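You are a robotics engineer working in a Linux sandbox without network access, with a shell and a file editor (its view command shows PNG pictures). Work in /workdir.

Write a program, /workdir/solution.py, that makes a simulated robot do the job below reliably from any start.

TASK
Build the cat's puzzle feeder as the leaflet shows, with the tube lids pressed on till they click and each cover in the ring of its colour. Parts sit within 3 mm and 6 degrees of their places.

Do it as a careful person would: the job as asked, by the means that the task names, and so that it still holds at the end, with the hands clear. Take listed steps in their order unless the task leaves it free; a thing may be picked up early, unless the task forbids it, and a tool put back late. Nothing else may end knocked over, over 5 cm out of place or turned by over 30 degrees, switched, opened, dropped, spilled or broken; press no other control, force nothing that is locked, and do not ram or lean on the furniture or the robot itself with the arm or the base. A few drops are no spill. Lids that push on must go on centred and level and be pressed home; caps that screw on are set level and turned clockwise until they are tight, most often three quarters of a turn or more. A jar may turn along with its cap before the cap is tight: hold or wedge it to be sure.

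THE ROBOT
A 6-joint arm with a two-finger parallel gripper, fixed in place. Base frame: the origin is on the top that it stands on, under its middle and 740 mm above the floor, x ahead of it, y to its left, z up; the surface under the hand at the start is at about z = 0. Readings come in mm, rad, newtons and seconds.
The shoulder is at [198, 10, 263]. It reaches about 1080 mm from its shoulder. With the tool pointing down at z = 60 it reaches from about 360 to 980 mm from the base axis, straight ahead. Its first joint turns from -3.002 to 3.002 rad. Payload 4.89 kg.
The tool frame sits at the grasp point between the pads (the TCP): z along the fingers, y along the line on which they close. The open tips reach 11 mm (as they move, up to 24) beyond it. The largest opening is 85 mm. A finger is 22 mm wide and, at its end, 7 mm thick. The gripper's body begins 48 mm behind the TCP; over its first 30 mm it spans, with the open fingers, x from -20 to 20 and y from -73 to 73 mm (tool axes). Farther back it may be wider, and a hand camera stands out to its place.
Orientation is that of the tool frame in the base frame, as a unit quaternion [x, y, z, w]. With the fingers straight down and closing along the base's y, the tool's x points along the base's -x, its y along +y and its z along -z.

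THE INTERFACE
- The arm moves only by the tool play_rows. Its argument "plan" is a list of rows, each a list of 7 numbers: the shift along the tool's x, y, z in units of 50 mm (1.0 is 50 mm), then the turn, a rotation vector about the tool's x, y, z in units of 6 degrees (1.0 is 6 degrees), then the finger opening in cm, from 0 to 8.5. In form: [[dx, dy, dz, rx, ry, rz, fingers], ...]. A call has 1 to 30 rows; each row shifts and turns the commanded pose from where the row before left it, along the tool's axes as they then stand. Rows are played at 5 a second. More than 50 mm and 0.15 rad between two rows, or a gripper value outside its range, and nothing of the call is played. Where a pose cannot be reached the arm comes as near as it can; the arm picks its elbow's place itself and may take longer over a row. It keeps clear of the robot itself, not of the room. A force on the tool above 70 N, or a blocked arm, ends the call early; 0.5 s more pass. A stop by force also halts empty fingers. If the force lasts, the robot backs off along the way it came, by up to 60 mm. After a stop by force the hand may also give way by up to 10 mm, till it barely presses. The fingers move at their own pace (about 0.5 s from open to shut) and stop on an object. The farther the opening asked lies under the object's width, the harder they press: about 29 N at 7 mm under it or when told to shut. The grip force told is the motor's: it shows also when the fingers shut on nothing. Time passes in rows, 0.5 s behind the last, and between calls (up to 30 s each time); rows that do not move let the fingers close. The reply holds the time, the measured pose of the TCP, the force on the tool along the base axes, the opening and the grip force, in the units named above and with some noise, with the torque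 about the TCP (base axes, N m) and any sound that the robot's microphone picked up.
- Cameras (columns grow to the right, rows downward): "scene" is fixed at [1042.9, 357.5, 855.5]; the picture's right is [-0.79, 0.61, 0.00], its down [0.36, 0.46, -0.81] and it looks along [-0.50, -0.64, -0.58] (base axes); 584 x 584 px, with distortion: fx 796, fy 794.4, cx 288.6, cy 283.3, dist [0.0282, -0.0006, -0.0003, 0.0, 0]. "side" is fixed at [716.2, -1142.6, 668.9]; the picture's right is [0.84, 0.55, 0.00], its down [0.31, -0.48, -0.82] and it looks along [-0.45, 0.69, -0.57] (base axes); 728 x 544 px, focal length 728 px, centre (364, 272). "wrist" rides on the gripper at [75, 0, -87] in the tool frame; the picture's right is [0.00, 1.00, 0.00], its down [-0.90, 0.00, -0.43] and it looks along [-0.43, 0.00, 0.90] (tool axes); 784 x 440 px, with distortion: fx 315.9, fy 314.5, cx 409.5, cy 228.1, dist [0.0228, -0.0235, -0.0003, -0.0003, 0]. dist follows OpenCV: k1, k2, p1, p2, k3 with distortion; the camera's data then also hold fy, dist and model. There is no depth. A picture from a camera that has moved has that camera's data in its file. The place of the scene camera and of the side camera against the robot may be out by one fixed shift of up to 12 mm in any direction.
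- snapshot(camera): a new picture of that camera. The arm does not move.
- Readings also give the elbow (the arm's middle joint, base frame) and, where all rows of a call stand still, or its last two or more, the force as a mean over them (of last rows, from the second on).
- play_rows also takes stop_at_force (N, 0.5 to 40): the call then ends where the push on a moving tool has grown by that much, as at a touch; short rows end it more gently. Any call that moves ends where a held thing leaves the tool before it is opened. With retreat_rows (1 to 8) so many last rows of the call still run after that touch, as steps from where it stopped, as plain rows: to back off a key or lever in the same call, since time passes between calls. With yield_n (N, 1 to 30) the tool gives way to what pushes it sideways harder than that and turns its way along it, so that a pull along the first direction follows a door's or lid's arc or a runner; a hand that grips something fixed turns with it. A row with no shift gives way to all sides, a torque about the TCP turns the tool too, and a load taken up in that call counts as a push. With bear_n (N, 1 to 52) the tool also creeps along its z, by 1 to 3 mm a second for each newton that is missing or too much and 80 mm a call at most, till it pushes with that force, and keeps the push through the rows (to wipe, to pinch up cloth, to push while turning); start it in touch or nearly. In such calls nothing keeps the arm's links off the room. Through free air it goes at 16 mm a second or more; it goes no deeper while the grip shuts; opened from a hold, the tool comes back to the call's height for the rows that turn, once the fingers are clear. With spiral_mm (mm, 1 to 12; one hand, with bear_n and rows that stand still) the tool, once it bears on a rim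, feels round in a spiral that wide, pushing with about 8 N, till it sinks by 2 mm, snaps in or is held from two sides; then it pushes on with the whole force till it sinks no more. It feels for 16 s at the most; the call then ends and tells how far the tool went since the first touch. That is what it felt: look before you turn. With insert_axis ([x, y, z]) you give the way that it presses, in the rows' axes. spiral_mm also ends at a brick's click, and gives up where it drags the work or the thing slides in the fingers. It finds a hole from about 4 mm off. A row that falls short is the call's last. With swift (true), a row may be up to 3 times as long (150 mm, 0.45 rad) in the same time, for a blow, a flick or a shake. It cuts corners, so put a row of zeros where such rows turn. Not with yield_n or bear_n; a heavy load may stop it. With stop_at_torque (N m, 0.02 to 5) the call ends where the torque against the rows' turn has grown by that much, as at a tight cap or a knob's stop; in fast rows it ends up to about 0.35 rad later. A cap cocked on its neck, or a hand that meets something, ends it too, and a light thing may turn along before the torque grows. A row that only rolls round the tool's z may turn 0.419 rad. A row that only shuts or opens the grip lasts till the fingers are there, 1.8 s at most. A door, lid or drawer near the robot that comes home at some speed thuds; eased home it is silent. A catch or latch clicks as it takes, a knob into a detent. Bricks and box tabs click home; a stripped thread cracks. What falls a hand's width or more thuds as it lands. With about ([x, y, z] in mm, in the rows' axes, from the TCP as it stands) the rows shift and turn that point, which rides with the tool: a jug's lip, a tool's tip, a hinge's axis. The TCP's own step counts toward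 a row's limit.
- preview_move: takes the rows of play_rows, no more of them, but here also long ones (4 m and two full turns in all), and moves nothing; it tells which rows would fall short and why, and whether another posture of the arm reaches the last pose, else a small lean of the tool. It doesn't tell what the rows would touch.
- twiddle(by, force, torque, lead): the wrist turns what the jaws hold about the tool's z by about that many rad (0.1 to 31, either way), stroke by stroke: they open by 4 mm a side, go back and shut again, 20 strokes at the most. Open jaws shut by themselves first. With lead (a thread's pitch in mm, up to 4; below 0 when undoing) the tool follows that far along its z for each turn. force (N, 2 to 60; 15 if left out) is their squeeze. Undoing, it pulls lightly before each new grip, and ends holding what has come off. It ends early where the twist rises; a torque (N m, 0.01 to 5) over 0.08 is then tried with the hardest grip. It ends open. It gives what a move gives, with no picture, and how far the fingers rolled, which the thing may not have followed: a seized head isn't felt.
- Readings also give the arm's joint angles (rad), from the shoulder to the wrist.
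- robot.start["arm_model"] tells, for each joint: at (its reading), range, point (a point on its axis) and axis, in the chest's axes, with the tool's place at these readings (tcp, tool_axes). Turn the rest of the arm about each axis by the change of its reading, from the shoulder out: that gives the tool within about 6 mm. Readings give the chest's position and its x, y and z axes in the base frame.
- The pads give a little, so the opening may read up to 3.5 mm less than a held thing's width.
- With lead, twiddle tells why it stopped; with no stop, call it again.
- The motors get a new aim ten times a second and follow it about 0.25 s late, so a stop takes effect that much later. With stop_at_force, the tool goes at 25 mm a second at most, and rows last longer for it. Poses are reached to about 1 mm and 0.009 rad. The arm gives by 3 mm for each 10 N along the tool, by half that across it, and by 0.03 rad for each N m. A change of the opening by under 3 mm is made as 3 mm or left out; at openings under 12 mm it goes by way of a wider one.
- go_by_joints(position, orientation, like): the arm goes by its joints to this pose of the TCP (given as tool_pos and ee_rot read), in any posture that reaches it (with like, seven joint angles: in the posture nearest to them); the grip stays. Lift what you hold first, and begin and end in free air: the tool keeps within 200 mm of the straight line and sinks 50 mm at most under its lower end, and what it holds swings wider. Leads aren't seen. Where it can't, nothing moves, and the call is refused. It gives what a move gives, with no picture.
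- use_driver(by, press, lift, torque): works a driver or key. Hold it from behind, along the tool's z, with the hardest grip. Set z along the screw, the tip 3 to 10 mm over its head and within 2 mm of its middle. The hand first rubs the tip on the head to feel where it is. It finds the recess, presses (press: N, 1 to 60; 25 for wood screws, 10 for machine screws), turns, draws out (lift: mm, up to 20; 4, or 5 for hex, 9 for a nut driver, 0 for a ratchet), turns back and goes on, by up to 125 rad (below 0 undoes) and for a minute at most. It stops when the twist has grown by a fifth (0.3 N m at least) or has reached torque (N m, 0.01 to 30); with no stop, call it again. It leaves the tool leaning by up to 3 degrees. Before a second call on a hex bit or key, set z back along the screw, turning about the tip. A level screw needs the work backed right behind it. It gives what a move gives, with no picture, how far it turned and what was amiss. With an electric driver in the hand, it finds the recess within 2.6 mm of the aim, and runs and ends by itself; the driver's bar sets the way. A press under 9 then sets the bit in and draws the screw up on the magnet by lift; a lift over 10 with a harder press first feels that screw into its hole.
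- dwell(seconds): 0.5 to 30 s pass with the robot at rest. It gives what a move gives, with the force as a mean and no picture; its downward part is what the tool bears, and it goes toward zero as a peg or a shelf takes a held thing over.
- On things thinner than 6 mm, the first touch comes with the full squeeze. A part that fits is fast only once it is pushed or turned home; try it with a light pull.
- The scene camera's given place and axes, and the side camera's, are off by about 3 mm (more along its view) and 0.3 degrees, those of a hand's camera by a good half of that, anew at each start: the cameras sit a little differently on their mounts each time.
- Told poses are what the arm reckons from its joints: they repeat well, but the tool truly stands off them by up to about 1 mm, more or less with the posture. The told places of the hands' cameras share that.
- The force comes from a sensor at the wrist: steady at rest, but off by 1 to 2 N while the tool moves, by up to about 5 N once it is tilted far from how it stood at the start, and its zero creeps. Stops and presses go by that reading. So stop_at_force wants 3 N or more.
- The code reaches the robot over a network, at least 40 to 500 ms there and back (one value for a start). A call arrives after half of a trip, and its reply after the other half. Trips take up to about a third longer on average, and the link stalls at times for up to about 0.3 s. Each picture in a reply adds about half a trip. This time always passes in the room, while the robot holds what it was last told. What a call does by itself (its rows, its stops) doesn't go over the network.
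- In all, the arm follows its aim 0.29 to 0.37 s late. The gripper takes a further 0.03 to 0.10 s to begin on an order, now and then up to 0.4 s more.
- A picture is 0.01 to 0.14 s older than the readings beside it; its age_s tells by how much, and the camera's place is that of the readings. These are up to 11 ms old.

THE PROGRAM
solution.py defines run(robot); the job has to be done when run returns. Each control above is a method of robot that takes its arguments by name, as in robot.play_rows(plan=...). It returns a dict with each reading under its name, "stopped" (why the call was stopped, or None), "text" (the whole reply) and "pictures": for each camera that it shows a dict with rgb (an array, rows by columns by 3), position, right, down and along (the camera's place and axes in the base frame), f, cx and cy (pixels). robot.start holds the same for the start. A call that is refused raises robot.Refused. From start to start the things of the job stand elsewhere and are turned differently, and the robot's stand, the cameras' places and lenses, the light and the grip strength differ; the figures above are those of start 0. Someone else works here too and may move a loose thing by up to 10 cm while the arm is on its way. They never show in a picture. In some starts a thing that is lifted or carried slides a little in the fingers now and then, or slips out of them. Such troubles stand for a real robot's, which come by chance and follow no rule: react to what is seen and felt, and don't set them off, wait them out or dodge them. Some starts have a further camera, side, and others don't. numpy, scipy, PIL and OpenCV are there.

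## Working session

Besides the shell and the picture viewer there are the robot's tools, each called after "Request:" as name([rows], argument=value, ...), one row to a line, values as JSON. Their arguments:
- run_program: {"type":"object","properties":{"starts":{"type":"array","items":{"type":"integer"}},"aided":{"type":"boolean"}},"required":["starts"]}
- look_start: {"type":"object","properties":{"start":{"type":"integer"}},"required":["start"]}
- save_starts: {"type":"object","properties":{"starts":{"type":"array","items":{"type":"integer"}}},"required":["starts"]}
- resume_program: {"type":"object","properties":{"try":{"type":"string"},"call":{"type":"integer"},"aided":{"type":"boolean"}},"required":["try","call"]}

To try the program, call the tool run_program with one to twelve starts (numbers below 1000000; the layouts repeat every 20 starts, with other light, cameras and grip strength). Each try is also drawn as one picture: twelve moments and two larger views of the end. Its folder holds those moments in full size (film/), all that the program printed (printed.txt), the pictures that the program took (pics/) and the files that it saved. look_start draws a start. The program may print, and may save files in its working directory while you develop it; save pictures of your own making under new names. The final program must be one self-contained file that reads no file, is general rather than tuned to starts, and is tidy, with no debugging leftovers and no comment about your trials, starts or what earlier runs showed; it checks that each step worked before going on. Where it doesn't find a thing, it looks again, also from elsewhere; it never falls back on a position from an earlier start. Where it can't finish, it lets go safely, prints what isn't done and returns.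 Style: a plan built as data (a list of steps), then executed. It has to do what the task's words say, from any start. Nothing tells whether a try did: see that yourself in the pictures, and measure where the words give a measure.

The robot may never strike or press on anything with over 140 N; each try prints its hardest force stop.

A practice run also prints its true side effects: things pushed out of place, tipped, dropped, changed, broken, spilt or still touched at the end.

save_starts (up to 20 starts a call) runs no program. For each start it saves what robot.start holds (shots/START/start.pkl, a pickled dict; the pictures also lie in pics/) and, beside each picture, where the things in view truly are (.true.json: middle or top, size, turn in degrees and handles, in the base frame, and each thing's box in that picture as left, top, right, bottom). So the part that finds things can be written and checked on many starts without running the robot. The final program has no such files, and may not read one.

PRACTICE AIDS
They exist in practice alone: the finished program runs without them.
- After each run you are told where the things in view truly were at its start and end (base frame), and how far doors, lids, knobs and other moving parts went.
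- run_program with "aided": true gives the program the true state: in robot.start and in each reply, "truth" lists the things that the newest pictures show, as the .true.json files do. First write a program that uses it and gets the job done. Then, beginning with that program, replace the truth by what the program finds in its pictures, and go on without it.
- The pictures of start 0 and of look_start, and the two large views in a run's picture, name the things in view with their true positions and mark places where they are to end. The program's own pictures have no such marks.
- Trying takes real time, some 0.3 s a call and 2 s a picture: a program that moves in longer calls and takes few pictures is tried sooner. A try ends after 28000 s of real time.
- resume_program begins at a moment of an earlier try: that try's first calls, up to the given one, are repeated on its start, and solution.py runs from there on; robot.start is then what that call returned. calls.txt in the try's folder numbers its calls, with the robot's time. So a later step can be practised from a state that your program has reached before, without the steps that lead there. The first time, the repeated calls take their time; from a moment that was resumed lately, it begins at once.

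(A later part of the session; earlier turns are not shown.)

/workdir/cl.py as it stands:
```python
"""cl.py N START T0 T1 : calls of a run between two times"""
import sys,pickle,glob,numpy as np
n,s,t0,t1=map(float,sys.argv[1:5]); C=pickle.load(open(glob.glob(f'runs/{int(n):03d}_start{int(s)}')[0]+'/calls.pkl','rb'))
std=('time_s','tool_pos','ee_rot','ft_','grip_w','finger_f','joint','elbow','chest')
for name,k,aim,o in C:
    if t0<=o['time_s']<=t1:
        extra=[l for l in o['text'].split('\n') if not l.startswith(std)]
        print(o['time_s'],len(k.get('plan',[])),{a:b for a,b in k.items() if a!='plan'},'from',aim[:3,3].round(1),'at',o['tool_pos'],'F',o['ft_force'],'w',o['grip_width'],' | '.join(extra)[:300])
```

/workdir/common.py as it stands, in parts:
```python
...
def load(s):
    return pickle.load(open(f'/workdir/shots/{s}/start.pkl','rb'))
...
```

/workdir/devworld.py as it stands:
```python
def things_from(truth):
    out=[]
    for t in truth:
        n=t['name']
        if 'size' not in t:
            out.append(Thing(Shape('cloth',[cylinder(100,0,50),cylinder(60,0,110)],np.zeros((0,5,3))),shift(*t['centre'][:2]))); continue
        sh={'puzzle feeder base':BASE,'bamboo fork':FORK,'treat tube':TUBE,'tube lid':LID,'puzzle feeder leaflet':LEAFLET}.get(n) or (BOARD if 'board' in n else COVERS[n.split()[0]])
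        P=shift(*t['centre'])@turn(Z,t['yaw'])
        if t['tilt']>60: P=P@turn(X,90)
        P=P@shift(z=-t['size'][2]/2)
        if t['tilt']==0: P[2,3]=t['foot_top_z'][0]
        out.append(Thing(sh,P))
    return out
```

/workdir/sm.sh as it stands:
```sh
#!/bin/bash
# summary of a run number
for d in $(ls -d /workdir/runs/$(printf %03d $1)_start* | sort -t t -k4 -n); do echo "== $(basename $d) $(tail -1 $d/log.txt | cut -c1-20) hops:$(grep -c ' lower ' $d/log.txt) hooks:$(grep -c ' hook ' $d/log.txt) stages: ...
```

```bash
cd /workdir && cat src/80_build.py
```

```text
# ---------------------------------------------------------------- the steps

@dataclass(eq=False)
class Step:
    """One part to go into one seat."""
    name: str
    shape: Shape
    seat: np.ndarray            # in the frame of the base
    needs: tuple = ()           # the steps whose parts carry this one
    part: Thing = None          # the part that sits there, once the step is done
    tries: int = 0


def make_plan(ring_colours):
    """The steps in the leaflet's order."""
    forks = [Step(f"fork {i + 1}", FORK, shift(*slot, SLOT_FLOOR)) for i, slot in enumerate(SLOTS)]
    gaps = [np.mean(pair, 0) for pair in zip(SLOTS, SLOTS[1:])]
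    tubes = [Step(f"tube {i + 1}", TUBE, shift(*gap, TUBE_FOOT), tuple(forks[i:i + 2]))
             for i, gap in enumerate(gaps)]
    lids = [Step(f"lid {i + 1}", LID, shift(*gap, LID_FOOT), (tubes[i],)) for i, gap in enumerate(gaps)]
    covers = [Step(shape.name, shape, shift(*WELLS[ring_colours.index(colour)], COVER_FOOT))
              for colour, shape in COVERS.items()]
    return forks + tubes + lids + covers


# offsets from the measured seat, tried in turn where a part lands beside it
HOPS = 1.3 * np.array([(0, 0), (1, 0), (-1, 0), (0, 1), (0, -1), (2, 0), (-2, 0)])

# A lid is hooked over its tube's rim with one side low, drawn up against it and then levelled.
# Offset toward the low side, height over the rim and tilt:
HOOK = [(5, 9, 15), (5, 2.8, 15), (-1, 2.8, 15), (-1.3, 1.2, 13), (-1.3, 0, 9), (-1.3, -1.5, 3),
        (-1.3, -3, 0), (-1, -5, 0)]

STEP_TRIES, TROUBLE_LIMIT = 8, 30


class Builder:
    def __init__(self, robot):
        self.arm = Arm(robot)
        self.bench = Bench(self.arm)
        self.steps = []

    # ---- getting ready

    def prepare(self):
        """Finds everything, fits the camera on the base and reads its rings."""
        arm, bench = self.arm, self.bench
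        arm.rise(max(370 - arm.aim[2, 3], 0), 30)
        for _ in range(2):
            bench.survey()
            if not bench.missing():
                break
        views = bench.around(bench.base.middle, (230, 330, 230, 330, 230, 330))
        if not bench.measure(bench.base, views):
            raise Trouble("the base has moved", bench.base.middle)
        bench.calibrate(bench.base, views)
        note("mount", difference(pose(), arm.mount.error)[:3], np.degrees(difference(pose(), arm.mount.error)[3:]), len(views))
        self.steps = make_plan(bench.ring_colours(views))

    def seat_of(self, step):
        """Where a step's part belongs; a lid goes where its tube hangs."""
        if step.shape is LID:
            return step.needs[0].part.pose @ shift(z=LID_FOOT - TUBE_FOOT)
        return self.bench.base.pose @ step.seat

    # ---- taking a part

    def choose_part(self, step):
        """The nearest loose part for a step that can be gripped."""
        for again in (False, True):
            if again:
                self.bench.survey()
            seat = self.seat_of(step)
            loose = [thing for thing in self.bench.all(step.shape) if not thing.placed]
            for thing in sorted(loose, key=lambda thing: distance(thing.pose, seat) + 100 * thing.tries):
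                if choose_grip(self.bench, thing, seat):
                    return thing
        step.tries += 2
        raise Trouble(f"no {step.shape.name} within reach")

    def approach(self, load):
        """Two views of a part, the second from where the hand waits to take it."""
        arm, bench = self.arm, self.bench
        tool = load.thing.pose @ inverse(load.hold)
        arm.fingers(load.width + SPARE_OPENING)
        sides = np.array([tool @ shift(z=-back) @ turn(Z, roll)
                          for back in (140, 100, 190) for roll in (90, -90, 135, -135, 50, -50, 0)])
        sides = sides[np.argsort(np.arange(len(sides)) // 2 + roll_cost(arm, sides), kind="stable")]
        others, middle = bench.solids(load.thing) + STAND, load.thing.middle[None]
        open_sides = [side for side in sides
                      if not any(solid.hides(middle, (side @ arm.mount.told)[:3, 3])[0] for solid in others)]
        views = bench.tour([open_sides or sides])
        bench.go(tool @ shift(z=-HOVER))
        return views + [arm.look()]

    def examine(self, thing, seat):
        """Measures a part from close by and stops before it. Returns the grip to take."""
        bench = self.bench
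        load = choose_grip(bench, thing, seat)
        for _ in range(3):
            if load is None:
                break
            views = self.approach(load)
            if not (bench.measure(thing, views) and bench.confirms(thing, views[-1])):
                raise Trouble(f"the {thing.shape.name} is not where it was seen", thing.middle, thing)
            thing.checked = True
            bench.check_neighbours(thing, views)
            load = choose_grip(bench, thing, seat)
            if load and distance(thing.pose @ inverse(load.hold) @ shift(z=-HOVER), self.arm.aim) < 40:
                return load
        raise Trouble(f"no grip on the {thing.shape.name}", thing.middle)

    def pick(self, thing, seat):
        arm = self.arm
        thing.tries += 1
        load = self.examine(thing, seat)
        tool = thing.pose @ inverse(load.hold)
        note("grip", thing, "lean", 180 - tilt(tool), "rel", 180 - tilt(load.hold), "hold", load.hold[:3, 3])
        arm.fingers(load.width + SPARE_OPENING)
        self.bench.go(tool @ shift(z=-HOVER))
        if arm.line(tool, 4.5, stop_at_force=5) and distance(arm.tool, tool) > 2.5:
            arm.line(tool @ shift(z=-HOVER), 10)
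            raise Trouble(f"the fingers met something before the {thing.shape.name}", thing.middle)
        arm.fingers(load.width - 9)
        note("closed", arm.width, difference(tool, arm.tool)[:3])
        if not -4.5 < arm.width - load.width < 2.5:
            self.release(load)
            raise Trouble(f"the fingers did not shut on the {thing.shape.name}", thing.middle, thing)
        load.hold = inverse(arm.tool) @ thing.pose
        load.hold[1, 3] = 0
        load.taken, arm.load, thing.tries = load.hold, load, 0
        arm.rise(25, 6)

    def release(self, load):
        """Opens the fingers and draws them back along their length."""
        arm = self.arm
        if arm.load:
            load.thing.pose, arm.load = arm.tool @ load.hold, None
        arm.fingers(load.width + SPARE_OPENING)
        arm.line(arm.aim @ shift(z=-HOVER), 15)

    def look_in_hand(self):
        """Measures how the part lies in the fingers. Returns a view of all else."""
        arm, load = self.arm, self.arm.load
        shape, picture = load.thing.shape, arm.picture()
        view = View(picture, arm.mount, arm.width)
        found = locate_held(shape, view.tool @ load.hold, view, load.width)
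        if found.score > 0.5 * shape.sure:
            load.hold = inverse(view.tool) @ found.pose
        pinch = shift(z=finger_reach(load.width) - 8)
        slid = difference(pinch, load.hold @ inverse(load.taken) @ pinch)
        load.doubtful |= np.linalg.norm(slid[:3]) > 5 or np.linalg.norm(slid[3:5]) > np.radians(9)
        note("in hand", found.score, "SLID" if load.doubtful else "", slid[:3], np.degrees(slid[3:]))
        return arm.look(picture)

    def set_down(self):
        """Stands the held part on a free spot of the table."""
        arm, bench, load = self.arm, self.bench, self.arm.load
        for _ in range(3):
            place = staging(bench, load, arm.aim[:3, 3] * [1, 1, 0])
            if place is None:
                raise Trouble(f"no place to set the {load.thing.shape.name} down")
            note("stage at", place[:3, 3], tilt(place))
            bench.go(shift(z=40) @ place @ inverse(load.hold))
            self.look_in_hand()
            tool = place @ inverse(load.hold)
            if bench.space(arm.width, [load.thing]).room_at([tool])[0] > 0:
                break
        arm.line(shift(z=30) @ tool, 10)
        if not arm.line(shift(z=8) @ tool, 3, stop_at_force=4):
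            arm.sink(tool, 18, stop_at_force=3.5)
        note("set down", arm.tool[2, 3] - tool[2, 3])
        self.release(load)
        load.thing.pose = shift(*load.thing.pose[:2, 3]) @ turn(Z, heading(load.thing.pose))
        if tilt(place) > 5:
            bench.forget(load.thing)
            bench.search(load.thing.middle)

    # ---- seating a part

    def aim_at(self, step, spin):
        """Measures the held part and its seat. Returns the tool pose that brings them together."""
        arm, bench = self.arm, self.bench
        view = self.look_in_hand()
        carrier = step.needs[0].part if step.shape is LID else bench.base
        there = bench.measure(carrier, [view]) or bench.confirms(carrier, view)
        if arm.load.doubtful or not there:
            arm.rise(max(CARRY - (arm.aim @ arm.load.hold)[2, 3], 20))
            if there:
                raise Trouble(f"the {step.shape.name} has slid in the fingers")
            raise Trouble(f"the {carrier.shape.name} has moved", carrier.middle)
        return self.seat_of(step) @ spin @ inverse(arm.load.hold)

    def feel_in(self, step, tool, attempt):
        """Lowers the held part, a little aside after a miss. Returns whether it is in."""
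        arm, entry = self.arm, step.shape.entry
        line = shift(*tool[:2, :2] @ HOPS[attempt]) @ tool
        arm.line(shift(z=entry + 4) @ line, 8)
        arm.sink(line, entry + 7, stop_at_force=4)
        note("lower", HOPS[attempt], arm.tool[:3, 3] - line[:3, 3], np.array(arm.reading["ft_force"]))
        if 1.5 < arm.tool[2, 3] - tool[2, 3] < entry - 1:
            self.push(line, 8, 0.5)
        short = arm.tool[2, 3] - tool[2, 3]
        if short < 0.45 * entry:
            return True
        arm.rise(max(entry + 6 - short, 4))
        return False

    def hook_on(self, step, tool, attempt):
        """Hooks the held lid onto its tube and brings both to their place. Returns if it is on."""
        arm, base = self.arm, self.bench.base.pose
        aside = (inverse(base @ step.seat) @ self.seat_of(step))[:2, 3]
        lifted = shift(z=LID.entry) @ tool
        rim_ = pose((lifted @ arm.load.hold)[:3, 3]) @ turn(Z, heading(base))
        space = self.bench.space(arm.width, [arm.load.thing, step.needs[0].part])
        paths = []
        for yaw in ([0, 180] if aside[0] > 1 else [180, 0]) + [90, 270]:
            low_side = rim_ @ turn(Z, yaw)
            paths.append([low_side @ shift(x, 0, z) @ turn(Y, angle) @ inverse(low_side) @ lifted
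                          for x, z, angle in HOOK])
        paths = [path for path in paths if space.room_at(path).min() > 0] or [[shift(z=4) @ lifted]]
        path = paths[attempt % len(paths)]
        home = shift(*-base[:2, :2] @ np.clip(aside, (-2.5, -0.5), (2.5, 0.5))) @ tool
        arm.line(shift(z=6) @ path[0], 6)
        arm.follow(path + [shift(z=3) @ home, home], stop_at_force=3.5)
        note("hook", len(paths), aside, arm.tool[:3, 3] - home[:3, 3], np.array(arm.reading["ft_force"]), arm.clicked)
        if arm.clicked or arm.tool[2, 3] - tool[2, 3] < 2.7:
            return True
        arm.rise(14, 3)
        return False

    def insert(self, step):
        """Brings the held part over its seat and lowers it in."""
        arm, load = self.arm, self.arm.load
        seat = seating(self.bench, load, self.seat_of(step), step.shape is LID)
        spin = inverse(self.seat_of(step)) @ seat
        above, near = shift(z=max(CARRY - seat[2, 3], 50)), shift(z=step.shape.entry + 12)
        self.bench.go(above @ seat @ inverse(load.hold))
        tool = self.aim_at(step, spin)
        arm.line(above @ tool)
        arm.clicked = False
        put_in, attempts = (self.hook_on, 4) if step.shape is LID else (self.feel_in, len(HOPS))
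        for attempt in range(attempts):
            if arm.line(near @ tool, 5, **({} if attempt else {"stop_at_force": 5})):
                break
            tool = self.aim_at(step, spin)
            if put_in(step, tool, attempt):
                return
        arm.line(above @ tool, 12)
        load.doubtful = True
        raise Trouble(f"{step.name} does not go in", seat[:3, 3])

    def push(self, line, force, lowest):
        """Presses down with growing force till a click or a height over the line's pose, and eases off."""
        arm, start = self.arm, self.arm.aim
        while not arm.clicked and arm.tool[2, 3] - line[2, 3] > lowest and distance(start, arm.aim) < 20 + force / 4:
            arm.sink(line, 1.6)
            felt = np.array(arm.reading["ft_force"])
            note("push", arm.tool[:3, 3] - line[:3, 3], felt, arm.clicked)
            if felt[2] > force or np.linalg.norm(felt[:2]) > 5 + felt[2] / 20:
                break
        arm.line(pose((*line[:2, 3], arm.tool[2, 3]), line[:3, :3]))

    def press_lid(self, lid):
        """Presses a lid home with the finger tips, unless it stands too high to be on straight."""
        arm = self.arm
        arm.fingers(22)
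        top = shift(*lid.pose[:2, 3], LID_FOOT + LID_HEIGHT + finger_reach(22)) @ hand(heading(arm.aim) + 180)
        arm.line(shift(z=14) @ top, 15)
        arm.sink(top, 18, stop_at_force=4)
        note("press", arm.tool[:3, 3] - top[:3, 3], arm.clicked)
        if arm.tool[2, 3] - top[2, 3] < 3:
            self.push(top, 54, -4)
        arm.rise(HOVER)

    # ---- checking

    def in_seat(self, step, part):
        """Whether a part, as measured, is where a step wants it."""
        seat, middle = self.bench.base.pose @ step.seat, shift(*step.shape.middle)
        turned = (heading(part.pose) - heading(seat) + 90) % 180 - 90 if step.shape.period else 0.0
        off = difference(seat @ middle, part.pose @ middle)[:3]
        note("in seat", step.name, off, tilt(part.pose), turned)
        return np.linalg.norm(off) < 2.8 and max(tilt(part.pose), abs(turned)) < 5.5

    def accept(self, step, part):
        step.part, part.placed = part, True
        part.pose = levelled(part.pose)
        part.pose[2, 3] = self.seat_of(step)[2, 3]

    def inspect(self, step, part):
        """Whether a part that has just been let go sits in its seat; in doubt it looks all round."""
        arm, bench = self.arm, self.bench
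        bench.go(shift(z=15) @ arm.aim)
        views = [arm.look()]
        views += bench.tour([[shift(z=up) @ arm.aim @ turn(Z, roll) for up in (0, 50) for roll in (70, -70)]])
        for again in (False, True):
            if again:
                views = bench.around(part.middle, (230, 230, 230))
            bench.measure(bench.base, views)
            seen = bench.measure(part, views)
            if seen and self.in_seat(step, part):
                return True
        if not seen:
            raise Trouble(f"{step.name} is not in its seat", part.middle, part)
        return False

    def audit(self, views):
        """Notes parts in open seats, and reopens the steps whose parts have left theirs."""
        bench = self.bench
        for step in self.steps:
            if not step.part and step.shape in bench.missing() and all(need.part for need in step.needs):
                seat = self.seat_of(step)
                guesses = [seat] + [seat @ shift(z=4) @ turn(axis, 15) for axis in (X, Y, -X, -Y)]
                found = max((locate_resting(step.shape, guess, views, bench.solids() + STAND) for guess in guesses),
                            key=lambda found: found.score)
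                note("audit", step.name, found)
                if found.score > step.shape.sure and not overlaps(found, bench.all(step.shape)):
                    bench.things.append(found)
                    if step.shape is not LID and self.in_seat(step, found):
                        self.accept(step, found)
        for step in self.steps:
            part = step.part
            if part and not self.carries(step) and len(shown := bench.shown(part, views)) > 1:
                seen = bench.measure(part, shown)
                if seen and (self.in_seat(step, part) or step.shape is LID):
                    self.accept(step, part)
                else:
                    step.part, part.placed = None, False
                    if not seen:
                        bench.forget(part)

    def carries(self, step):
        """Whether some part sits on this step's part, rightly or not."""
        held = self.arm.load.thing if self.arm.load else None
        return any(thing is not held and distance(thing.pose, self.seat_of(later)) < 20
                   for later in self.steps if step in later.needs for thing in self.bench.all(later.shape))

    # ---- the whole job

    def fetch(self, step):
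        """Gets a part into a hold from which it can be seated, by way of the table if need be."""
        arm = self.arm
        for _ in range(6):
            if not arm.load:
                self.pick(self.choose_part(step), self.seat_of(step))
            self.look_in_hand()
            load = arm.load
            if load.thing.shape is step.shape and not load.doubtful:
                if seating(self.bench, load, self.seat_of(step)) is not None:
                    return load
            self.set_down()
        raise Trouble(f"no hold from which {step.name} can be seated")

    def do(self, step):
        load = self.fetch(step)
        self.insert(step)
        self.release(load)
        part = load.thing
        if step.shape is LID and not self.arm.clicked:
            self.press_lid(part)
        part.pose = levelled(part.pose)
        part.pose[2, 3] = self.seat_of(step)[2, 3]
        seated = self.inspect(step, part)
        if not (self.arm.clicked if step.shape is LID else seated):
            raise Trouble(f"{step.name} does not sit right", part.middle)
        self.accept(step, part)

    def look_into(self, point):
        """Gets the hand clear and brings what is known about a place up to date."""
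        arm, bench = self.arm, self.bench
        if not arm.load:
            arm.fingers(max(arm.opening, arm.width + 8))
        if bench.space().room_along(arm.aim, shift(z=60) @ arm.aim) > -3:
            arm.rise(60)
        views = bench.search(point)
        if not bench.all(BASE):
            bench.survey()
        self.audit(views)
        if bench.missing():
            bench.survey()

    def next_step(self):
        for step in self.steps:
            if not step.part and step.tries < STEP_TRIES and all(need.part for need in step.needs):
                return step
        return None

    def build(self):
        """Works through the plan, taking up a step anew after trouble, and checks the result."""
        bench, doubt, troubles = self.bench, None, 0
        while troubles < TROUBLE_LIMIT:
            try:
                if doubt is not None:
                    point, doubt = doubt, None
                    self.look_into(point)
                if not self.steps:
                    self.prepare()
                while step := self.next_step():
                    step.tries += 1
                    note("STEP", step.name, step.tries)
                    self.do(step)
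                if self.arm.load:
                    self.set_down()
                views = bench.around(bench.base.middle + 50 * Z, (290, 290, 290))
                if not bench.measure(bench.base, views):
                    raise Trouble("the base has moved", bench.base.middle)
                self.audit(views)
                if not self.next_step():
                    return
            except Trouble as trouble:
                note("TROUBLE", trouble)
                print(trouble)
                doubt, troubles = trouble.near, troubles + 1
                if trouble.lost in bench.things:
                    bench.forget(trouble.lost)

    def stand_back(self):
        """Lets go of a part that is still held, just over the table, and lifts the hand clear."""
        arm = self.arm
        try:
            if arm.load:
                arm.line(shift(z=-arm.aim[2, 3]) @ arm.aim, 4, stop_at_force=4)
                self.release(arm.load)
            self.bench.go(pose((470, -480, 340)) @ hand(-90))
        except Trouble as trouble:
            print(trouble)


def run(robot):
    builder = Builder(robot)
    builder.build()
    builder.stand_back()
    if not builder.steps:
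        print("not done: anything, for the base was not found")
    for step in builder.steps:
        if not step.part:
            print("not done:", step.name)
```

```bash
cd /workdir && ./sm.sh 19 120 8; cat rv.py; ls; sed -n '/TROUBLE/,$p' runs/019_start6/log.txt | cut -c1-170 | head -60
```

```text
== 019_start17 1160.0  162 p170 END hops:9 hooks:6 stages:4
 166.1   95 p024 TROUBLE the fork slipped out
 292.5  102 p042 in hand 0.72 SLID [-0.52  0.2  12.75] [ 0.11 -0.02 -0.15]
 299.6  103 p043 in hand 0.59 SLID [-0.86  0.16 13.1 ] [0.14 0.09 0.07]
 503.0  117 p073 TROUBLE no grip on the tube
 586.0  127 p088 TROUBLE no grip on the tube
 650.0  134 p101 TROUBLE no tube within reach
 699.9  140 p110 TROUBLE no tube within reach
 878.7  148 p133 in hand 0.66 SLID [ 5.43 -0.03  3.21] [-0.05  0.42 -0.01]
== 019_start2 1122.3  105 p151 END hops:10 hooks:3 stages:2
 493.5   75 p071 TROUBLE the lid slipped out
 693.4   84 p097 TROUBLE the fingers did not shut on the lid
 753.1   86 p103 TROUBLE the fingers did not shut on the lid
 846.7   90 p113 TROUBLE the fingers did not shut on the lid
== 019_start6  843.7  107 p135 END hops:8 hooks:3 stages:1
 467.3   76 p073 TROUBLE the lid is not where it was seen
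 622.0   84 p092 TROUBLE the lid slipped out
 656.1   88 p098 TROUBLE no grip on the lid
 735.4   95 p113 TROUBLE no grip on the lid
 798.4  102 p126 TROUBLE no lid within reach
 843.7  107 p135 TROUBLE no lid within reach
 843.7  107 p135 ABORT
== 019_start7  703.8  131 p109 END hops:5 hooks:0 stages:4
 308.6   66 p053 TROUBLE tube 1 is not in its seat
 446.8  114 p070 TROUBLE tube 1 does not go in
 468.1  116 p075 in hand 0.46 SLID [ 0.01 -0.42 -0.46] [ 0.15  0.53 -2.32]
 473.9  116 p076 in hand 0.40 SLID [ 0.21 -0.39 -0.61] [ 0.22  0.79 -1.79]
 515.5  118 p080 TROUBLE tube 1 does not go in
 536.6  120 p085 in hand 0.56 SLID [-0.11 -0.1  -0.59] [-0.    0.8   0.54]
 542.2  120 p086 in hand 0.42 SLID [-0.01 -0.29 -0.8 ] [ 0.13  0.9  -1.32]
 583.5  123 p090 TROUBLE tube 1 does not go in
== 019_start8  766.1   90 p116 END hops:14 hooks:3 stages:1
== 019_start9  580.5  100 p095 END hops:7 hooks:1 stages:1
 118.7   53 p018 HEARD thud
 118.7   53 p018 TROUBLE the fork slipped out
 540.5   81 p085 HEARD thud
 540.5   81 p085 TROUBLE the lid slipped out
 580.5   88 p092 TROUBLE no clear way
 580.5   92 p093 TROUBLE no clear way
 580.5   96 p094 TROUBLE no clear way
 580.5  100 p095 TROUBLE no clear way
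from ds import *
import json,re,os
def run_dir(n,s): return glob.glob(f'/workdir/runs/{n:03d}_start{s}')[0]
def pic_of(f):
    j=json.load(open(f[:-4]+'.json')); j=j.get('camera',j) if isinstance(j.get('camera'),dict) else j
    j['rgb']=cv2.imread(f)[:,:,::-1]; return j
class Run:
    def __init__(s,n,st):
        s.d=run_dir(n,st); s.files=sorted(glob.glob(s.d+'/pics/*_wrist.png'),key=lambda f:int(os.path.basename(f).split('_')[0]))
        s.widths=[85]+pickle.load(open(s.d+'/widths.pkl','rb'))
        s.state=[None]+pickle.load(open(s.d+'/state.pkl','rb')) if os.path.exists(s.d+'/state.pkl') else None
        from common import load
        if s.state: s.mount=Mount(*s.state[-1]['mount'])
        else:
            st0=load(st); tool=pose(st0['tool_pos'],Rotation.from_quat(st0['ee_rot']).as_matrix())
            s.mount=Mount(inverse(tool)@camera_pose(pic_of(s.files[0])))
            l=[l for l in open(s.d+'/log.txt') if ' mount ' in l][0]
            a,b=[np.array(x.split(),float) for x in re.findall(r'\[(.*?)\]',l)]
            s.mount.error=twist(np.r_[a,np.radians(b)])
            s.mount.balance=balance([s.view(i) for i in range(1,10)])
        if s.state:
            s.mount.told=pose(CAMERA_PLACE,s.mount.told[:3,:3])
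            s.gap=np.median([(s.state[p]['tool']@s.mount.told)[:3,3]-json.load(open(s.files[p][:-4]+'.json')).get('position') for p in range(1,min(len(s.state),40))],0)
    def pic(s,i):
        p=pic_of(s.files[i]); p['position']=p['position']+s.gap; return p
    def view(s,i,load=()): return View(s.pic(i),s.mount,s.widths[i],load)
    def things(s,i):
        sh={x.name:x for x in STOCK}
        return [Thing(sh.get(n) or Shape('cloth',[Solid(*x) for x in so],np.zeros(0)),p,sc,pl) for n,p,sc,pl,so in s.state[i]['things']]
build.sh
cl.py
common.py
cover.py
dev.py
devlib.py
devres.py
devrun.py
devworld.py
ds.py
e1.py
e2.py
e3.py
e4.py
e5.py
ed.py
feas.py
fm.py
hand_ds.py
mk.sh
mkres.py
mont.py
pics
runs
rv.py
shots
sm.sh
sol.py
solution.py
src
start0
t1.py
t10.py
t11.py
t12.py
t13.py
t14.py
t15.py
t16.py
t17.py
t18.py
t19.py
t2.py
t20.py
t21.py
t22.py
t23.py
t24.py
t25.py
t26.py
t27.py
t28.py
t29.py
t3.py
t30.py
t31.py
t32.py
t33.py
t34.py
t4.py
t5.py
t6.py
t7.py
t8.py
t9.py
tmp
x1.py
x2.py
x3.py
x4.py
 467.3   76 p073 TROUBLE the lid is not where it was seen
 490.6   77 p077 measure base(340.2 -538.5 0.0 y91.6 t0.1 s0.75) base(340.7 -539.0 0.0 y91.6 t0.1 s0.86) 3
 490.6   77 p077 measure board(345.2 -265.3 0.3 y90.0 t0.0 s0.69) board(345.4 -265.5 0.2 y90.2 t0.0 s0.78) 4
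 490.6   78 p077 found lid lid(495.3 -272.8 -0.0 y-0.0 t0.9 s0.87)
 490.6   78 p077 STEP lid 2 2
 502.1   79 p079 measure lid(495.3 -272.8 -0.0 y-0.0 t0.9 s0.87) lid(495.1 -272.8 0.0 y0.0 t0.0 s0.82) 2
 502.1   79 p079 confirms 0.84 1.00
 502.1   79 p079 grip lid(495.1 -272.8 0.0 y0.0 t0.0 s0.82) lean 0.00 rel 0.00 hold [ 0.   -0.   24.19]
 508.8   79 p079 closed 43.50 [0.12 0.68 0.31]
 510.6   79 p080 in hand 0.74  [ 0.05  0.06 -0.37] [ 0.02 -0.72  0.03]
 517.2   80 p081 in hand 0.55  [-0.1  -0.04 -0.18] [ 0.01 -0.86  0.02]
 517.2   80 p081 measure tube(300.6 -541.1 53.9 y-88.6 t0.0 s0.57) tube(300.3 -540.8 53.9 y-88.9 t0.0 s0.52) 1
 521.0   80 p082 in hand 0.65  [-0.01  0.02 -0.26] [-0.01 -0.84 -0.03]
 521.0   80 p082 measure tube(300.3 -540.8 53.9 y-88.9 t0.0 s0.52) tube(300.3 -540.5 53.9 y-88.2 t0.0 s0.51) 1
 528.1   80 p082 hook 4 [-0.51  0.06] [ 0.52 -0.21  5.1 ] [-1.4  1.1  0.7] False
 531.0   81 p083 in hand 0.67  [ 0.02  0.02 -0.3 ] [-0.01 -1.03 -0.04]
 531.0   81 p083 measure tube(300.3 -540.5 53.9 y-88.2 t0.0 s0.51) tube(300.4 -540.4 53.9 y-88.1 t0.0 s0.48) 1
 538.7   81 p083 hook 4 [-0.34 -0.04] [ 0.12 -0.62  1.54] [-0.4  0.   2.8] False
 547.3   81 p083 press [ 0.3  -0.15  1.49] False
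 548.3   81 p083 push [0.   0.55 1.39] [-0.2  0.   4.7] False
 549.4   81 p083 push [-0.5  -0.35  1.09] [-0.3  0.4  7.1] False
 550.5   81 p083 push [-0.2  -0.75  0.99] [-1.   0.6 11.3] False
 551.6   81 p083 push [-0.1  -0.45  0.79] [-0.3  0.  13.3] False
 552.6   81 p083 push [ 0.7   0.05 -0.21] [-1.2  0.  13.4] True
 560.1   81 p085 measure base(340.7 -539.0 0.0 y91.6 t0.1 s0.86) base(340.4 -538.6 -0.0 y91.6 t0.1 s0.77) 2
 560.1   81 p085 measure lid(300.6 -540.8 121.9 y106.8 t0.0 s0.82) lid(300.7 -540.9 121.9 y106.8 t0.0 s0.67) 2
 560.1   81 p085 in seat lid 2 [-1.2  -0.58 -0.03] 0.00 0.00
 560.1   81 p085 STEP lid 3 1
 571.9   82 p087 measure lid(373.6 -129.8 9.2 y-0.2 t24.0 s0.78) lid(373.4 -130.0 9.5 y0.1 t26.4 s0.83) 2
 571.9   82 p087 confirms 0.84 1.00
 571.9   82 p087 grip lid(373.4 -130.0 9.5 y0.1 t26.4 s0.83) lean 26.41 rel 0.00 hold [ 0.   -0.   24.19]
 586.8   82 p087 closed 44.20 [-0.25 -0.15  0.25]
 588.6   83 p088 in hand 0.80  [ 0.08  0.15 -0.53] [-0.01 -0.86  0.03]
 588.6   83 p088 stage at [ 540. -100.    0.] 0.00
 592.2   83 p089 in hand 0.75  [ 0.03  0.1  -0.48] [ 0.02 -0.77  0.06]
 598.5   83 p089 set down 0.43
 609.6   84 p091 measure lid(540.3 -100.1 0.0 y0.0 t0.0 s0.83) lid(540.6 -100.1 -0.4 y0.0 t0.0 s0.87) 2
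 609.6   84 p091 confirms 0.91 1.00
 609.6   84 p091 grip lid(540.6 -100.1 -0.4 y0.0 t0.0 s0.87) lean 0.00 rel 0.00 hold [ 0.   -0.   24.19]
 616.3   84 p091 closed 44.20 [ 0.66 -0.27 -0.22]
 618.1   84 p092 in hand 0.76  [-0.14  0.15 -0.9 ] [-0.01 -0.05  0.29]
 622.0   84 p092 STOPPED stopped in row 13: the held thing left the tool; the commanded pose is now the measured one [ 397.8 -338.2   87.4]
 622.0   84 p092 TROUBLE the lid slipped out
 646.4   85 p096 measure board(345.4 -265.5 0.2 y90.2 t0.0 s0.78) board(345.3 -265.6 0.2 y90.1 t0.0 s0.79) 4
 646.4   86 p096 found lid lid(455.7 -341.7 -0.1 y0.4 t9.2 s0.66)
 646.4   86 p096 measure tube(298.6 -478.8 53.9 y90.7 t0.0 s0.56) tube(298.6 -478.4 54.4 y91.9 t0.0 s0.60) 2
 646.4   86 p096 in seat tube 3 [-0.68 -0.19  0.5 ] 0.03 0.27
 646.4   86 p096 measure lid(302.8 -601.5 121.9 y61.1 t0.0 s0.70) lid(302.4 -602.0 121.7 y61.1 t0.0 s0.74) 2
 646.4   86 p096 in seat lid 1 [-0.37 -0.57 -0.27] 0.00 0.00
 646.4   86 p096 STEP lid 3 2
 656.1   87 p098 measure lid(455.7 -341.7 -0.1 y0.4 t9.2 s0.66) lid(457.1 -341.0 -2.6 y-1.0 t9.1 s0.73) 2
 656.1   87 p098 confirms 0.80 0.90
 656.1   88 p098 TROUBLE no grip on the lid
 681.8   88 p102 measure board(345.3 -265.6 0.2 y90.1 t0.0 s0.79) board(345.5 -265.6 0.2 y90.0 t0.0 s0.78) 4
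 681.8   89 p102 measure lid(457.1 -341.0 -2.6 y-1.0 t9.1 s0.73) lid(457.7 -342.1 -4.9 y-0.9 t0.0 s0.76) 4
 681.8   89 p102 measure tube(298.6 -478.4 53.9 y91.9 t0.0 s0.60) tube(298.8 -478.4 54.2 y91.4 t0.0 s0.63) 2
 681.8   89 p102 in seat tube 3 [-0.72 -0.43  0.35] 0.04 -0.28
 681.8   89 p102 STEP lid 3 3
 721.8   91 p111 measure base(340.4 -538.6 -0.0 y91.6 t0.1 s0.77) base(340.7 -538.7 -0.0 y91.7 t0.1 s0.83) 5
 721.8   92 p111 measure board(369.7 -838.8 0.2 y83.2 t0.0 s0.74) board(370.1 -838.7 0.2 y83.4 t0.0 s0.84) 6
```

```bash
cd /workdir && cat ds.py | head -40; python3 - <<'E'
import pickle
S=pickle.load(open('runs/019_start6/state.pkl','rb'))
for t in S[97]['truth']:
    if 'lid' in str(t).lower(): print(t)
E
python3 - <<'E'
import cv2,glob,numpy as np
fs=sorted(glob.glob('/workdir/runs/019_start6/pics/*_wrist.png'),key=lambda f:int(f.split('/')[-1].split('_')[0]))
ims=[cv2.imread(fs[i]) for i in (97,98,99,100)]
cv2.imwrite('/workdir/tmp/a.png',np.vstack([np.hstack(ims[:2]),np.hstack(ims[2:])]))
E
```

```text
import pickle, glob, numpy as np, cv2
def dataset(s):
    f=sorted(glob.glob(f'/workdir/runs/*_start{s}/data.pkl'))[0]
    return pickle.load(open(f,'rb'))
STARTS=[1,2,5,7,9,10,12,13,17]
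def montage(ims,c,name='a',maxw=1600):
    ims=[np.clip(i,0,255).astype(np.uint8) for i in ims]
    while len(ims)%c: ims.append(ims[0]*0)
    M=np.vstack([np.hstack(ims[i:i+c]) for i in range(0,len(ims),c)])
    if M.shape[1]>maxw: M=cv2.resize(M,None,fx=maxw/M.shape[1],fy=maxw/M.shape[1],interpolation=cv2.INTER_AREA)
    cv2.imwrite(f'/workdir/tmp/{name}.png',M[:,:,::-1])
import sol
from sol import *
exec(open('/workdir/devworld.py').read())
def views_of(D,mount=None):
    st=D['start']
    if mount is None:
        tool=pose(st['tool_pos'],Rotation.from_quat(st['ee_rot']).as_matrix())
        mount=Mount(inverse(tool)@camera_pose(st["pictures"]["wrist"]))
    V=[]
    for l in D['log']:
        v=View(l['pic'],mount,l['last']['grip_width']); v.tag=l['tag']; V.append(v)
    return V,mount
def crop(v,c,half=60,scale=3):
    p=v.project(np.asarray(c,float)[None])[0]
    M=np.array([[scale,0,-(p[0]-half)*scale],[0,scale,-(p[1]-half)*scale]])
    return cv2.warpAffine(v.rgb,M,(2*half*scale,2*half*scale),flags=cv2.INTER_CUBIC),M
def overlay(im,M,v,shape,P,col=(0,255,255)):
    eye=transform(inverse(P),v.camera[None,:3,3])
    pts,al,seen=shape.outline(eye)
    px=v.project(transform(P,pts[0][seen[0]]))
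    px=px@M[:,:2].T+M[:,2]
    im=np.clip(im,0,255).astype(np.uint8).copy()
    for x,y in px:
        if 0<=x<im.shape[1] and 0<=y<im.shape[0]: cv2.circle(im,(int(x*16),int(y*16)),14,col,-1,cv2.LINE_AA,4)
    return im
np.set_printoptions(precision=2,suppress=True,linewidth=170)
def calibrated(s):
    D=dataset(s); V,m=views_of(D); T=things_from(D['truth'])
    b=[t for t in T if t.shape is BASE][0]
```

View /workdir/tmp/a.png

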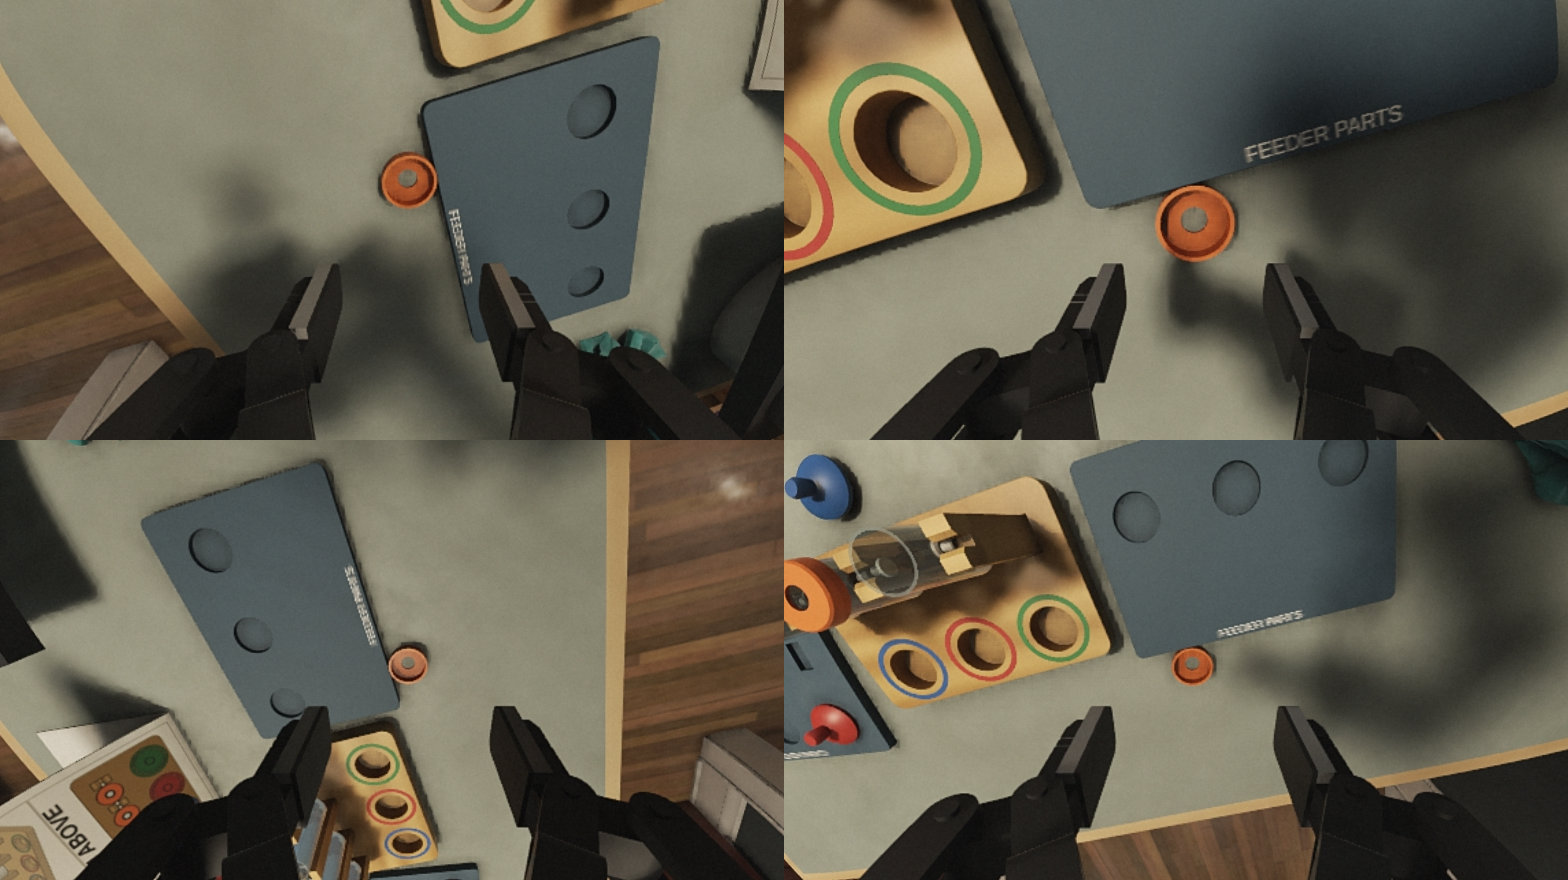

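```bash
cd /workdir && grep -v " push \| confirms " runs/019_start17/log.txt | sed -n '/STEP tube 3/,$p' | cut -c1-150 | grep -v "measure \(base\|board\|leaflet\|.* cover\)" | head -90
```

```text
 491.3  115 p071 STEP tube 3 1
 503.0  116 p073 measure tube(369.7 15.6 2.1 y-171.5 t77.6 s0.56) tube(377.6 90.2 5.4 y172.4 t95.4 s0.33) 2
 503.0  117 p073 TROUBLE no grip on the tube
 523.5  117 p077 measure lid(431.9 -85.3 6.4 y0.1 t18.3 s0.81) lid(432.7 -84.6 6.9 y0.1 t19.1 s0.84) 3
 523.5  119 p077 measure tube(377.6 90.2 5.4 y172.4 t95.4 s0.33) tube(378.3 82.0 1.9 y171.4 t91.0 s0.32) 4
 523.5  119 p077 STEP tube 3 2
 566.7  123 p086 measure lid(399.9 -294.9 11.9 y0.0 t0.0 s0.47) lid(399.1 -295.3 12.1 y0.0 t0.0 s0.87) 6
 566.7  123 p086 measure lid(432.7 -84.6 6.9 y0.1 t19.1 s0.84) lid(431.0 -84.9 6.1 y0.1 t18.4 s0.82) 6
 566.7  124 p086 measure lid(484.5 -417.1 0.1 y-0.0 t1.1 s0.80) lid(484.8 -416.6 -0.2 y-0.0 t0.0 s0.80) 6
 566.7  125 p086 measure tube(378.3 82.0 1.9 y171.4 t91.0 s0.32) tube(371.4 20.1 14.0 y170.2 t94.2 s0.43) 3
 586.0  126 p088 measure tube(371.4 20.1 14.0 y170.2 t94.2 s0.43) tube(379.5 111.7 -2.7 y177.3 t84.2 s0.36) 2
 586.0  127 p088 TROUBLE no grip on the tube
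 606.3  128 p092 measure lid(431.0 -84.9 6.1 y0.1 t18.4 s0.82) lid(432.6 -84.7 6.9 y0.0 t19.0 s0.83) 4
 606.3  129 p092 measure tube(379.5 111.7 -2.7 y177.3 t84.2 s0.36) tube(372.5 37.8 5.0 y175.2 t96.4 s0.28) 4
 606.3  129 p092 STEP tube 3 3
 650.0  133 p101 measure lid(399.1 -295.3 12.1 y0.0 t0.0 s0.87) lid(399.2 -295.3 12.0 y0.0 t0.0 s0.87) 6
 650.0  133 p101 measure lid(432.6 -84.7 6.9 y0.0 t19.0 s0.83) lid(431.3 -84.7 5.6 y-0.1 t18.0 s0.80) 6
 650.0  133 p101 measure lid(484.8 -416.6 -0.2 y-0.0 t0.0 s0.80) lid(484.6 -416.5 -0.7 y-0.0 t0.0 s0.80) 6
 650.0  134 p101 TROUBLE no tube within reach
 650.0  134 p101 STEP tube 3 6
 699.9  139 p110 measure lid(399.2 -295.3 12.0 y0.0 t0.0 s0.87) lid(398.9 -295.3 12.3 y0.0 t0.0 s0.86) 6
 699.9  139 p110 measure lid(431.3 -84.7 5.6 y-0.1 t18.0 s0.80) lid(431.0 -85.0 6.2 y0.1 t18.3 s0.81) 6
 699.9  139 p110 measure lid(484.6 -416.5 -0.7 y-0.0 t0.0 s0.80) lid(484.4 -416.8 -0.2 y-0.0 t0.0 s0.80) 6
 699.9  140 p110 TROUBLE no tube within reach
 699.9  140 p110 STEP lid 1 1
 715.7  141 p112 measure lid(484.4 -416.8 -0.2 y-0.0 t0.0 s0.80) lid(484.8 -417.0 0.5 y-0.0 t0.0 s0.86) 2
 715.7  141 p112 grip lid(484.8 -417.0 0.5 y-0.0 t0.0 s0.86) lean 0.00 rel 0.00 hold [ 0.    0.   24.19]
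 722.7  141 p112 closed 43.60 [-1.05 -0.64  0.51]
 724.6  141 p113 in hand 0.77  [-0.06  0.14  0.01] [ 0.02 -0.41  0.12]
 731.9  142 p114 in hand 0.64  [-0.1   0.15  0.15] [ 0.05 -1.1   0.14]
 731.9  142 p114 measure tube(287.3 -621.5 54.1 y-78.9 t0.0 s0.54) tube(287.4 -621.0 54.1 y-78.8 t0.0 s0.46) 1
 736.0  142 p115 in hand 0.70  [-0.01  0.14  0.  ] [ 0.09 -0.96  0.07]
 736.0  142 p115 measure tube(287.4 -621.0 54.1 y-78.8 t0.0 s0.46) tube(287.3 -620.6 54.0 y-78.6 t0.0 s0.42) 1
 744.0  142 p115 hook 4 [0.35 0.31] [-0.32 -0.64  1.67] [ 0.7  0.5 -0.3] False
 753.2  142 p115 press [0.14 0.14 1.79] False
 766.5  143 p117 measure lid(287.3 -621.5 122.0 y-108.8 t0.0 s0.86) lid(287.2 -621.2 123.5 y-108.8 t0.0 s0.43) 2
 781.1  143 p120 measure lid(287.3 -621.5 122.0 y-108.8 t0.0 s0.86) lid(287.0 -621.5 122.0 y-108.8 t0.0 s0.67) 3
 781.1  143 p120 in seat lid 1 [-0.86  0.54 -0.07] 0.00 0.00
 781.1  143 p120 STEP lid 2 1
 792.1  144 p122 measure lid(398.9 -295.3 12.3 y0.0 t0.0 s0.86) lid(399.7 -295.2 12.3 y0.0 t0.0 s0.78) 2
 792.1  144 p122 grip lid(399.7 -295.2 12.3 y0.0 t0.0 s0.78) lean 0.00 rel 0.00 hold [ 0.    0.   24.19]
 799.4  144 p122 closed 43.20 [ 0.22 -0.3   0.65]
 801.2  144 p123 in hand 0.78  [0.42 0.13 0.03] [ 0.   -0.26 -0.02]
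 810.4  145 p124 in hand 0.55  [0.39 0.12 0.08] [ 0.03 -0.76 -0.01]
 810.4  145 p124 measure tube(276.6 -560.5 54.0 y-79.7 t0.0 s0.51) tube(276.4 -560.2 54.0 y-79.2 t0.0 s0.50) 1
 814.5  145 p125 in hand 0.63  [ 0.52  0.16 -0.12] [ 0.04 -0.61 -0.01]
 814.5  145 p125 measure tube(276.4 -560.2 54.0 y-79.2 t0.0 s0.50) tube(276.8 -560.1 54.0 y-78.9 t0.0 s0.46) 1
 822.5  145 p125 hook 4 [-0.6  -0.93] [ 0.64 -0.16  1.59] [1.1 0.6 0.2] False
 831.5  145 p125 press [0.64 0.31 1.69] False
 842.5  146 p127 measure lid(276.9 -559.8 122.0 y146.3 t0.0 s0.78) lid(276.1 -559.9 123.6 y146.3 t0.0 s0.38) 2
 857.0  146 p130 measure lid(276.9 -559.8 122.0 y146.3 t0.0 s0.78) lid(276.0 -560.2 122.1 y146.3 t0.0 s0.66) 3
 857.0  146 p130 in seat lid 2 [-0.76  0.15  0.11] 0.00 0.00
 857.0  146 p130 STEP green cover 1
 869.7  147 p132 grip green cover(534.4 -913.6 0.4 y-0.2 t0.0 s0.78) lean 30.00 rel 30.00 hold [-8.5 -0.  42.6]
 876.8  147 p132 closed 16.60 [ 1.3   0.97 -2.25]
 878.7  148 p133 in hand 0.66 SLID [ 5.43 -0.03  3.21] [-0.05  0.42 -0.01]
 878.7  148 p133 stage at [ 560. -640.    0.] 0.00
 884.0  148 p134 in hand 0.66 SLID [ 5.42 -0.03  3.31] [-0.06  0.44 -0.07]
 890.7  148 p134 set down -0.06
 902.4  149 p136 grip green cover(559.4 -640.1 0.3 y0.1 t0.0 s0.74) lean 0.00 rel 0.00 hold [ 0.    0.   46.89]
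 909.7  149 p136 closed 17.60 [ 0.29  0.34 -0.09]
 911.6  149 p137 in hand 0.44  [-0.07 -0.13  0.03] [ 0.19  0.24 -0.01]
 916.7  149 p138 in hand 0.48  [-0.23 -0.11  0.26] [ 0.3   0.38 -0.03]
 924.2  150 p139 in hand 0.45  [-0.21 -0.11  0.28] [ 0.37  0.41 -0.06]
 928.7  150 p139 lower [0. 0.] [-0.18 -0.38 -0.1 ] [-0.5  0.7 -0.7]
 943.7  150 p141 in seat green cover [-0.58  0.05 -1.27] 0.00 0.00
 943.7  150 p141 STEP red cover 1
 953.4  151 p143 grip red cover(389.1 -749.6 6.5 y0.3 t0.0 s0.86) lean 0.00 rel 0.00 hold [ 0.   -0.   46.89]
 960.5  151 p143 closed 17.60 [0.05 1.42 0.56]
 962.5  151 p144 in hand 0.54  [-0.04 -0.17 -0.24] [ 0.2  -0.06  0.01]
 968.6  152 p145 in hand 0.46  [-0.48 -0.19  0.31] [0.33 0.82 0.03]
 976.0  152 p146 in hand 0.43  [-0.47 -0.24  0.32] [ 0.43  0.97 -0.09]
 980.5  152 p146 lower [0. 0.] [ 0.06  0.1  -0.03] [-0.3  0.9 -0.4]
 988.6  153 p148 in seat red cover [ 0.29 -0.21 -0.6 ] 0.00 0.00
 988.6  153 p148 STEP blue cover 1
 998.1  154 p150 grip blue cover(507.0 -767.2 0.0 y0.7 t0.0 s0.78) lean 0.00 rel 0.00 hold [ 0.    0.   46.89]
1005.2  154 p150 closed 17.60 [ 1.95 -1.28  0.13]
1007.1  154 p151 in hand 0.37  [0.67 0.62 1.87] [-0.21 -0.86 -0.22]
1011.9  154 p152 in hand 0.45  [0.57 0.68 2.03] [-0.38 -0.61 -0.41]
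1019.5  155 p153 in hand 0.38  [0.31 0.68 2.4 ] [-0.5   0.13 -0.49]
1024.3  155 p153 lower [0. 0.] [ 0.48  0.29 -0.3 ] [-0.5  0.1 -0.4]
1033.7  155 p155 in seat blue cover [ 0.71 -0.16 -1.09] 0.01 0.00
1053.5  156 p158 measure fork(259.1 -468.2 5.8 y100.9 t0.0 s0.61) fork(258.7 -468.4 5.7 y101.0 t0.0 s0.66) 2
1053.5  156 p158 in seat fork 4 [-0.07  0.24 -0.11] 0.01 0.32
1053.5  156 p158 measure lid(287.4 -621.4 122.0 y-108.8 t0.0 s0.67) lid(287.4 -621.4 122.0 y-108.8 t0.0 s0.27) 3
1053.5  156 p158 measure lid(276.2 -560.3 122.0 y146.3 t0.0 s0.66) lid(276.1 -560.3 121.8 y146.3 t0.0 s0.58) 2
1053.5  156 p158 in seat lid 2 [-0.76  0.2  -0.19] 0.00 0.00
1053.5  157 p158 in seat green cover [-0.7  -0.03 -2.17] 0.00 0.00
1053.5  157 p158 in seat red cover [ 0.4  -0.13 -1.69] 0.00 0.00
1053.5  157 p158 in seat blue cover [ 0.45 -0.42 -0.51] 0.00 0.00
```

```bash
cd /workdir && python3 cl.py 19 2 680 696 | cut -c1-420; python3 - <<'E'
import pickle
C=pickle.load(open('runs/019_start2/calls.pkl','rb'))
for n,k,a,o in C:
    if 'body' in o['text']: print(o['time_s'],o['joint angles'] if 'joint angles' in o else o.keys(),o['tool_pos'])
print(pickle.load(open('runs/019_start2/model.pkl','rb')))
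E
```

```text
680.0 18 {} from [ 277.2 -623.3  249.1] at [332.0, -103.3, 165.1] F [-0.5, -0.1, 1.4] w 55.7 
684.4 14 {} from [ 333.3 -104.6  165.3] at [328.3, -132.9, 90.5] F [0.4, -0.2, 0.6] w 55.7 
686.6 2 {} from [ 329.4 -134.2   91.1] at [326.1, -126.9, 88.3] F [0.1, -0.3, 1.0] w 55.7 
688.6 14 {'stop_at_force': 5} from [ 327.2 -127.2   88.6] at [325.0, -131.9, 73.3] F [-0.1, -0.3, 1.6] w 55.7 out of reach, approached as far as the arm can: row 5 (row 5: the arm would meet the robot's body; short by 4.0 mm and 0.0 rad)
689.9 1 {} from [ 323.7 -149.3   32.9] at [325.1, -131.9, 73.3] F [-0.5, 0.3, 1.3] w 34.9 mean force: [-0.42, 0.04, 1.3]
691.3 1 {} from [ 323.7 -149.3   32.9] at [325.1, -131.9, 73.3] F [-0.5, 0.1, 1.3] w 55.7 mean force: [-0.5, 0.19, 1.27]
693.4 5 {} from [ 323.7 -149.3   32.9] at [328.6, -109.7, 128.3] F [0.6, 0.1, 0.0] w 55.7 
694.8 1 {} from [ 327.2 -127.2   88.6] at [328.6, -109.9, 128.4] F [0.6, -0.1, 0.0] w 63.7 mean force: [0.48, -0.13, -0.04]
688.6 [-0.642, 0.297, 0.0, 2.779, 3.266, 1.913, -2.763] [325.0, -131.9, 73.3]
748.7 [-0.67, 0.318, 0.0, 2.78, 3.29, 1.888, -2.801] [325.0, -135.5, 68.8]
{'arm_model': {'at': [-1.77849, -0.16458, 0.0, 1.97641, 1.81183, 1.5701, -1.77832], 'range': [[-2.96706, 2.96706], [-1.65806, 1.95477], [0.0, 0.0], [0.03491, 2.86234], [-1.15192, 4.76475], [-2.96706, 2.96706], [-3.05433, 3.05433]], 'point': [[60.0, 0.0, 0.0], [195.0, -28.5, 0.0], [195.0, -28.5, 0.0], [81.2, 66.7, 419.3], [2.7, -305.8, 325.7], [127.0, -332.0, 325.7], [106.4, -429.8, 225.7]], 'axis': [[0.0, 0.0, 1.0], [0.9785, -0.2062, 0.0], [0.0, 0.0, 0.0], [0.9785, -0.2062, 0.0], [-0.9785, 0.2062, 0.0], [0.2062, 0.9785, 0.0001], [0.0006, -0.0001, -1.0]], 'slides': [False, False, False, False, False, False, False], 'tcp': [106.5, -429.9, 83.7], 'tool_axes':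 [[-1.0, 0.0001, -0.0006], [0.0001, 1.0, -0.0001], [0.0006, -0.0001, -1.0]]}, 'chest position': [0.2, -0.1, 262.9]}
```

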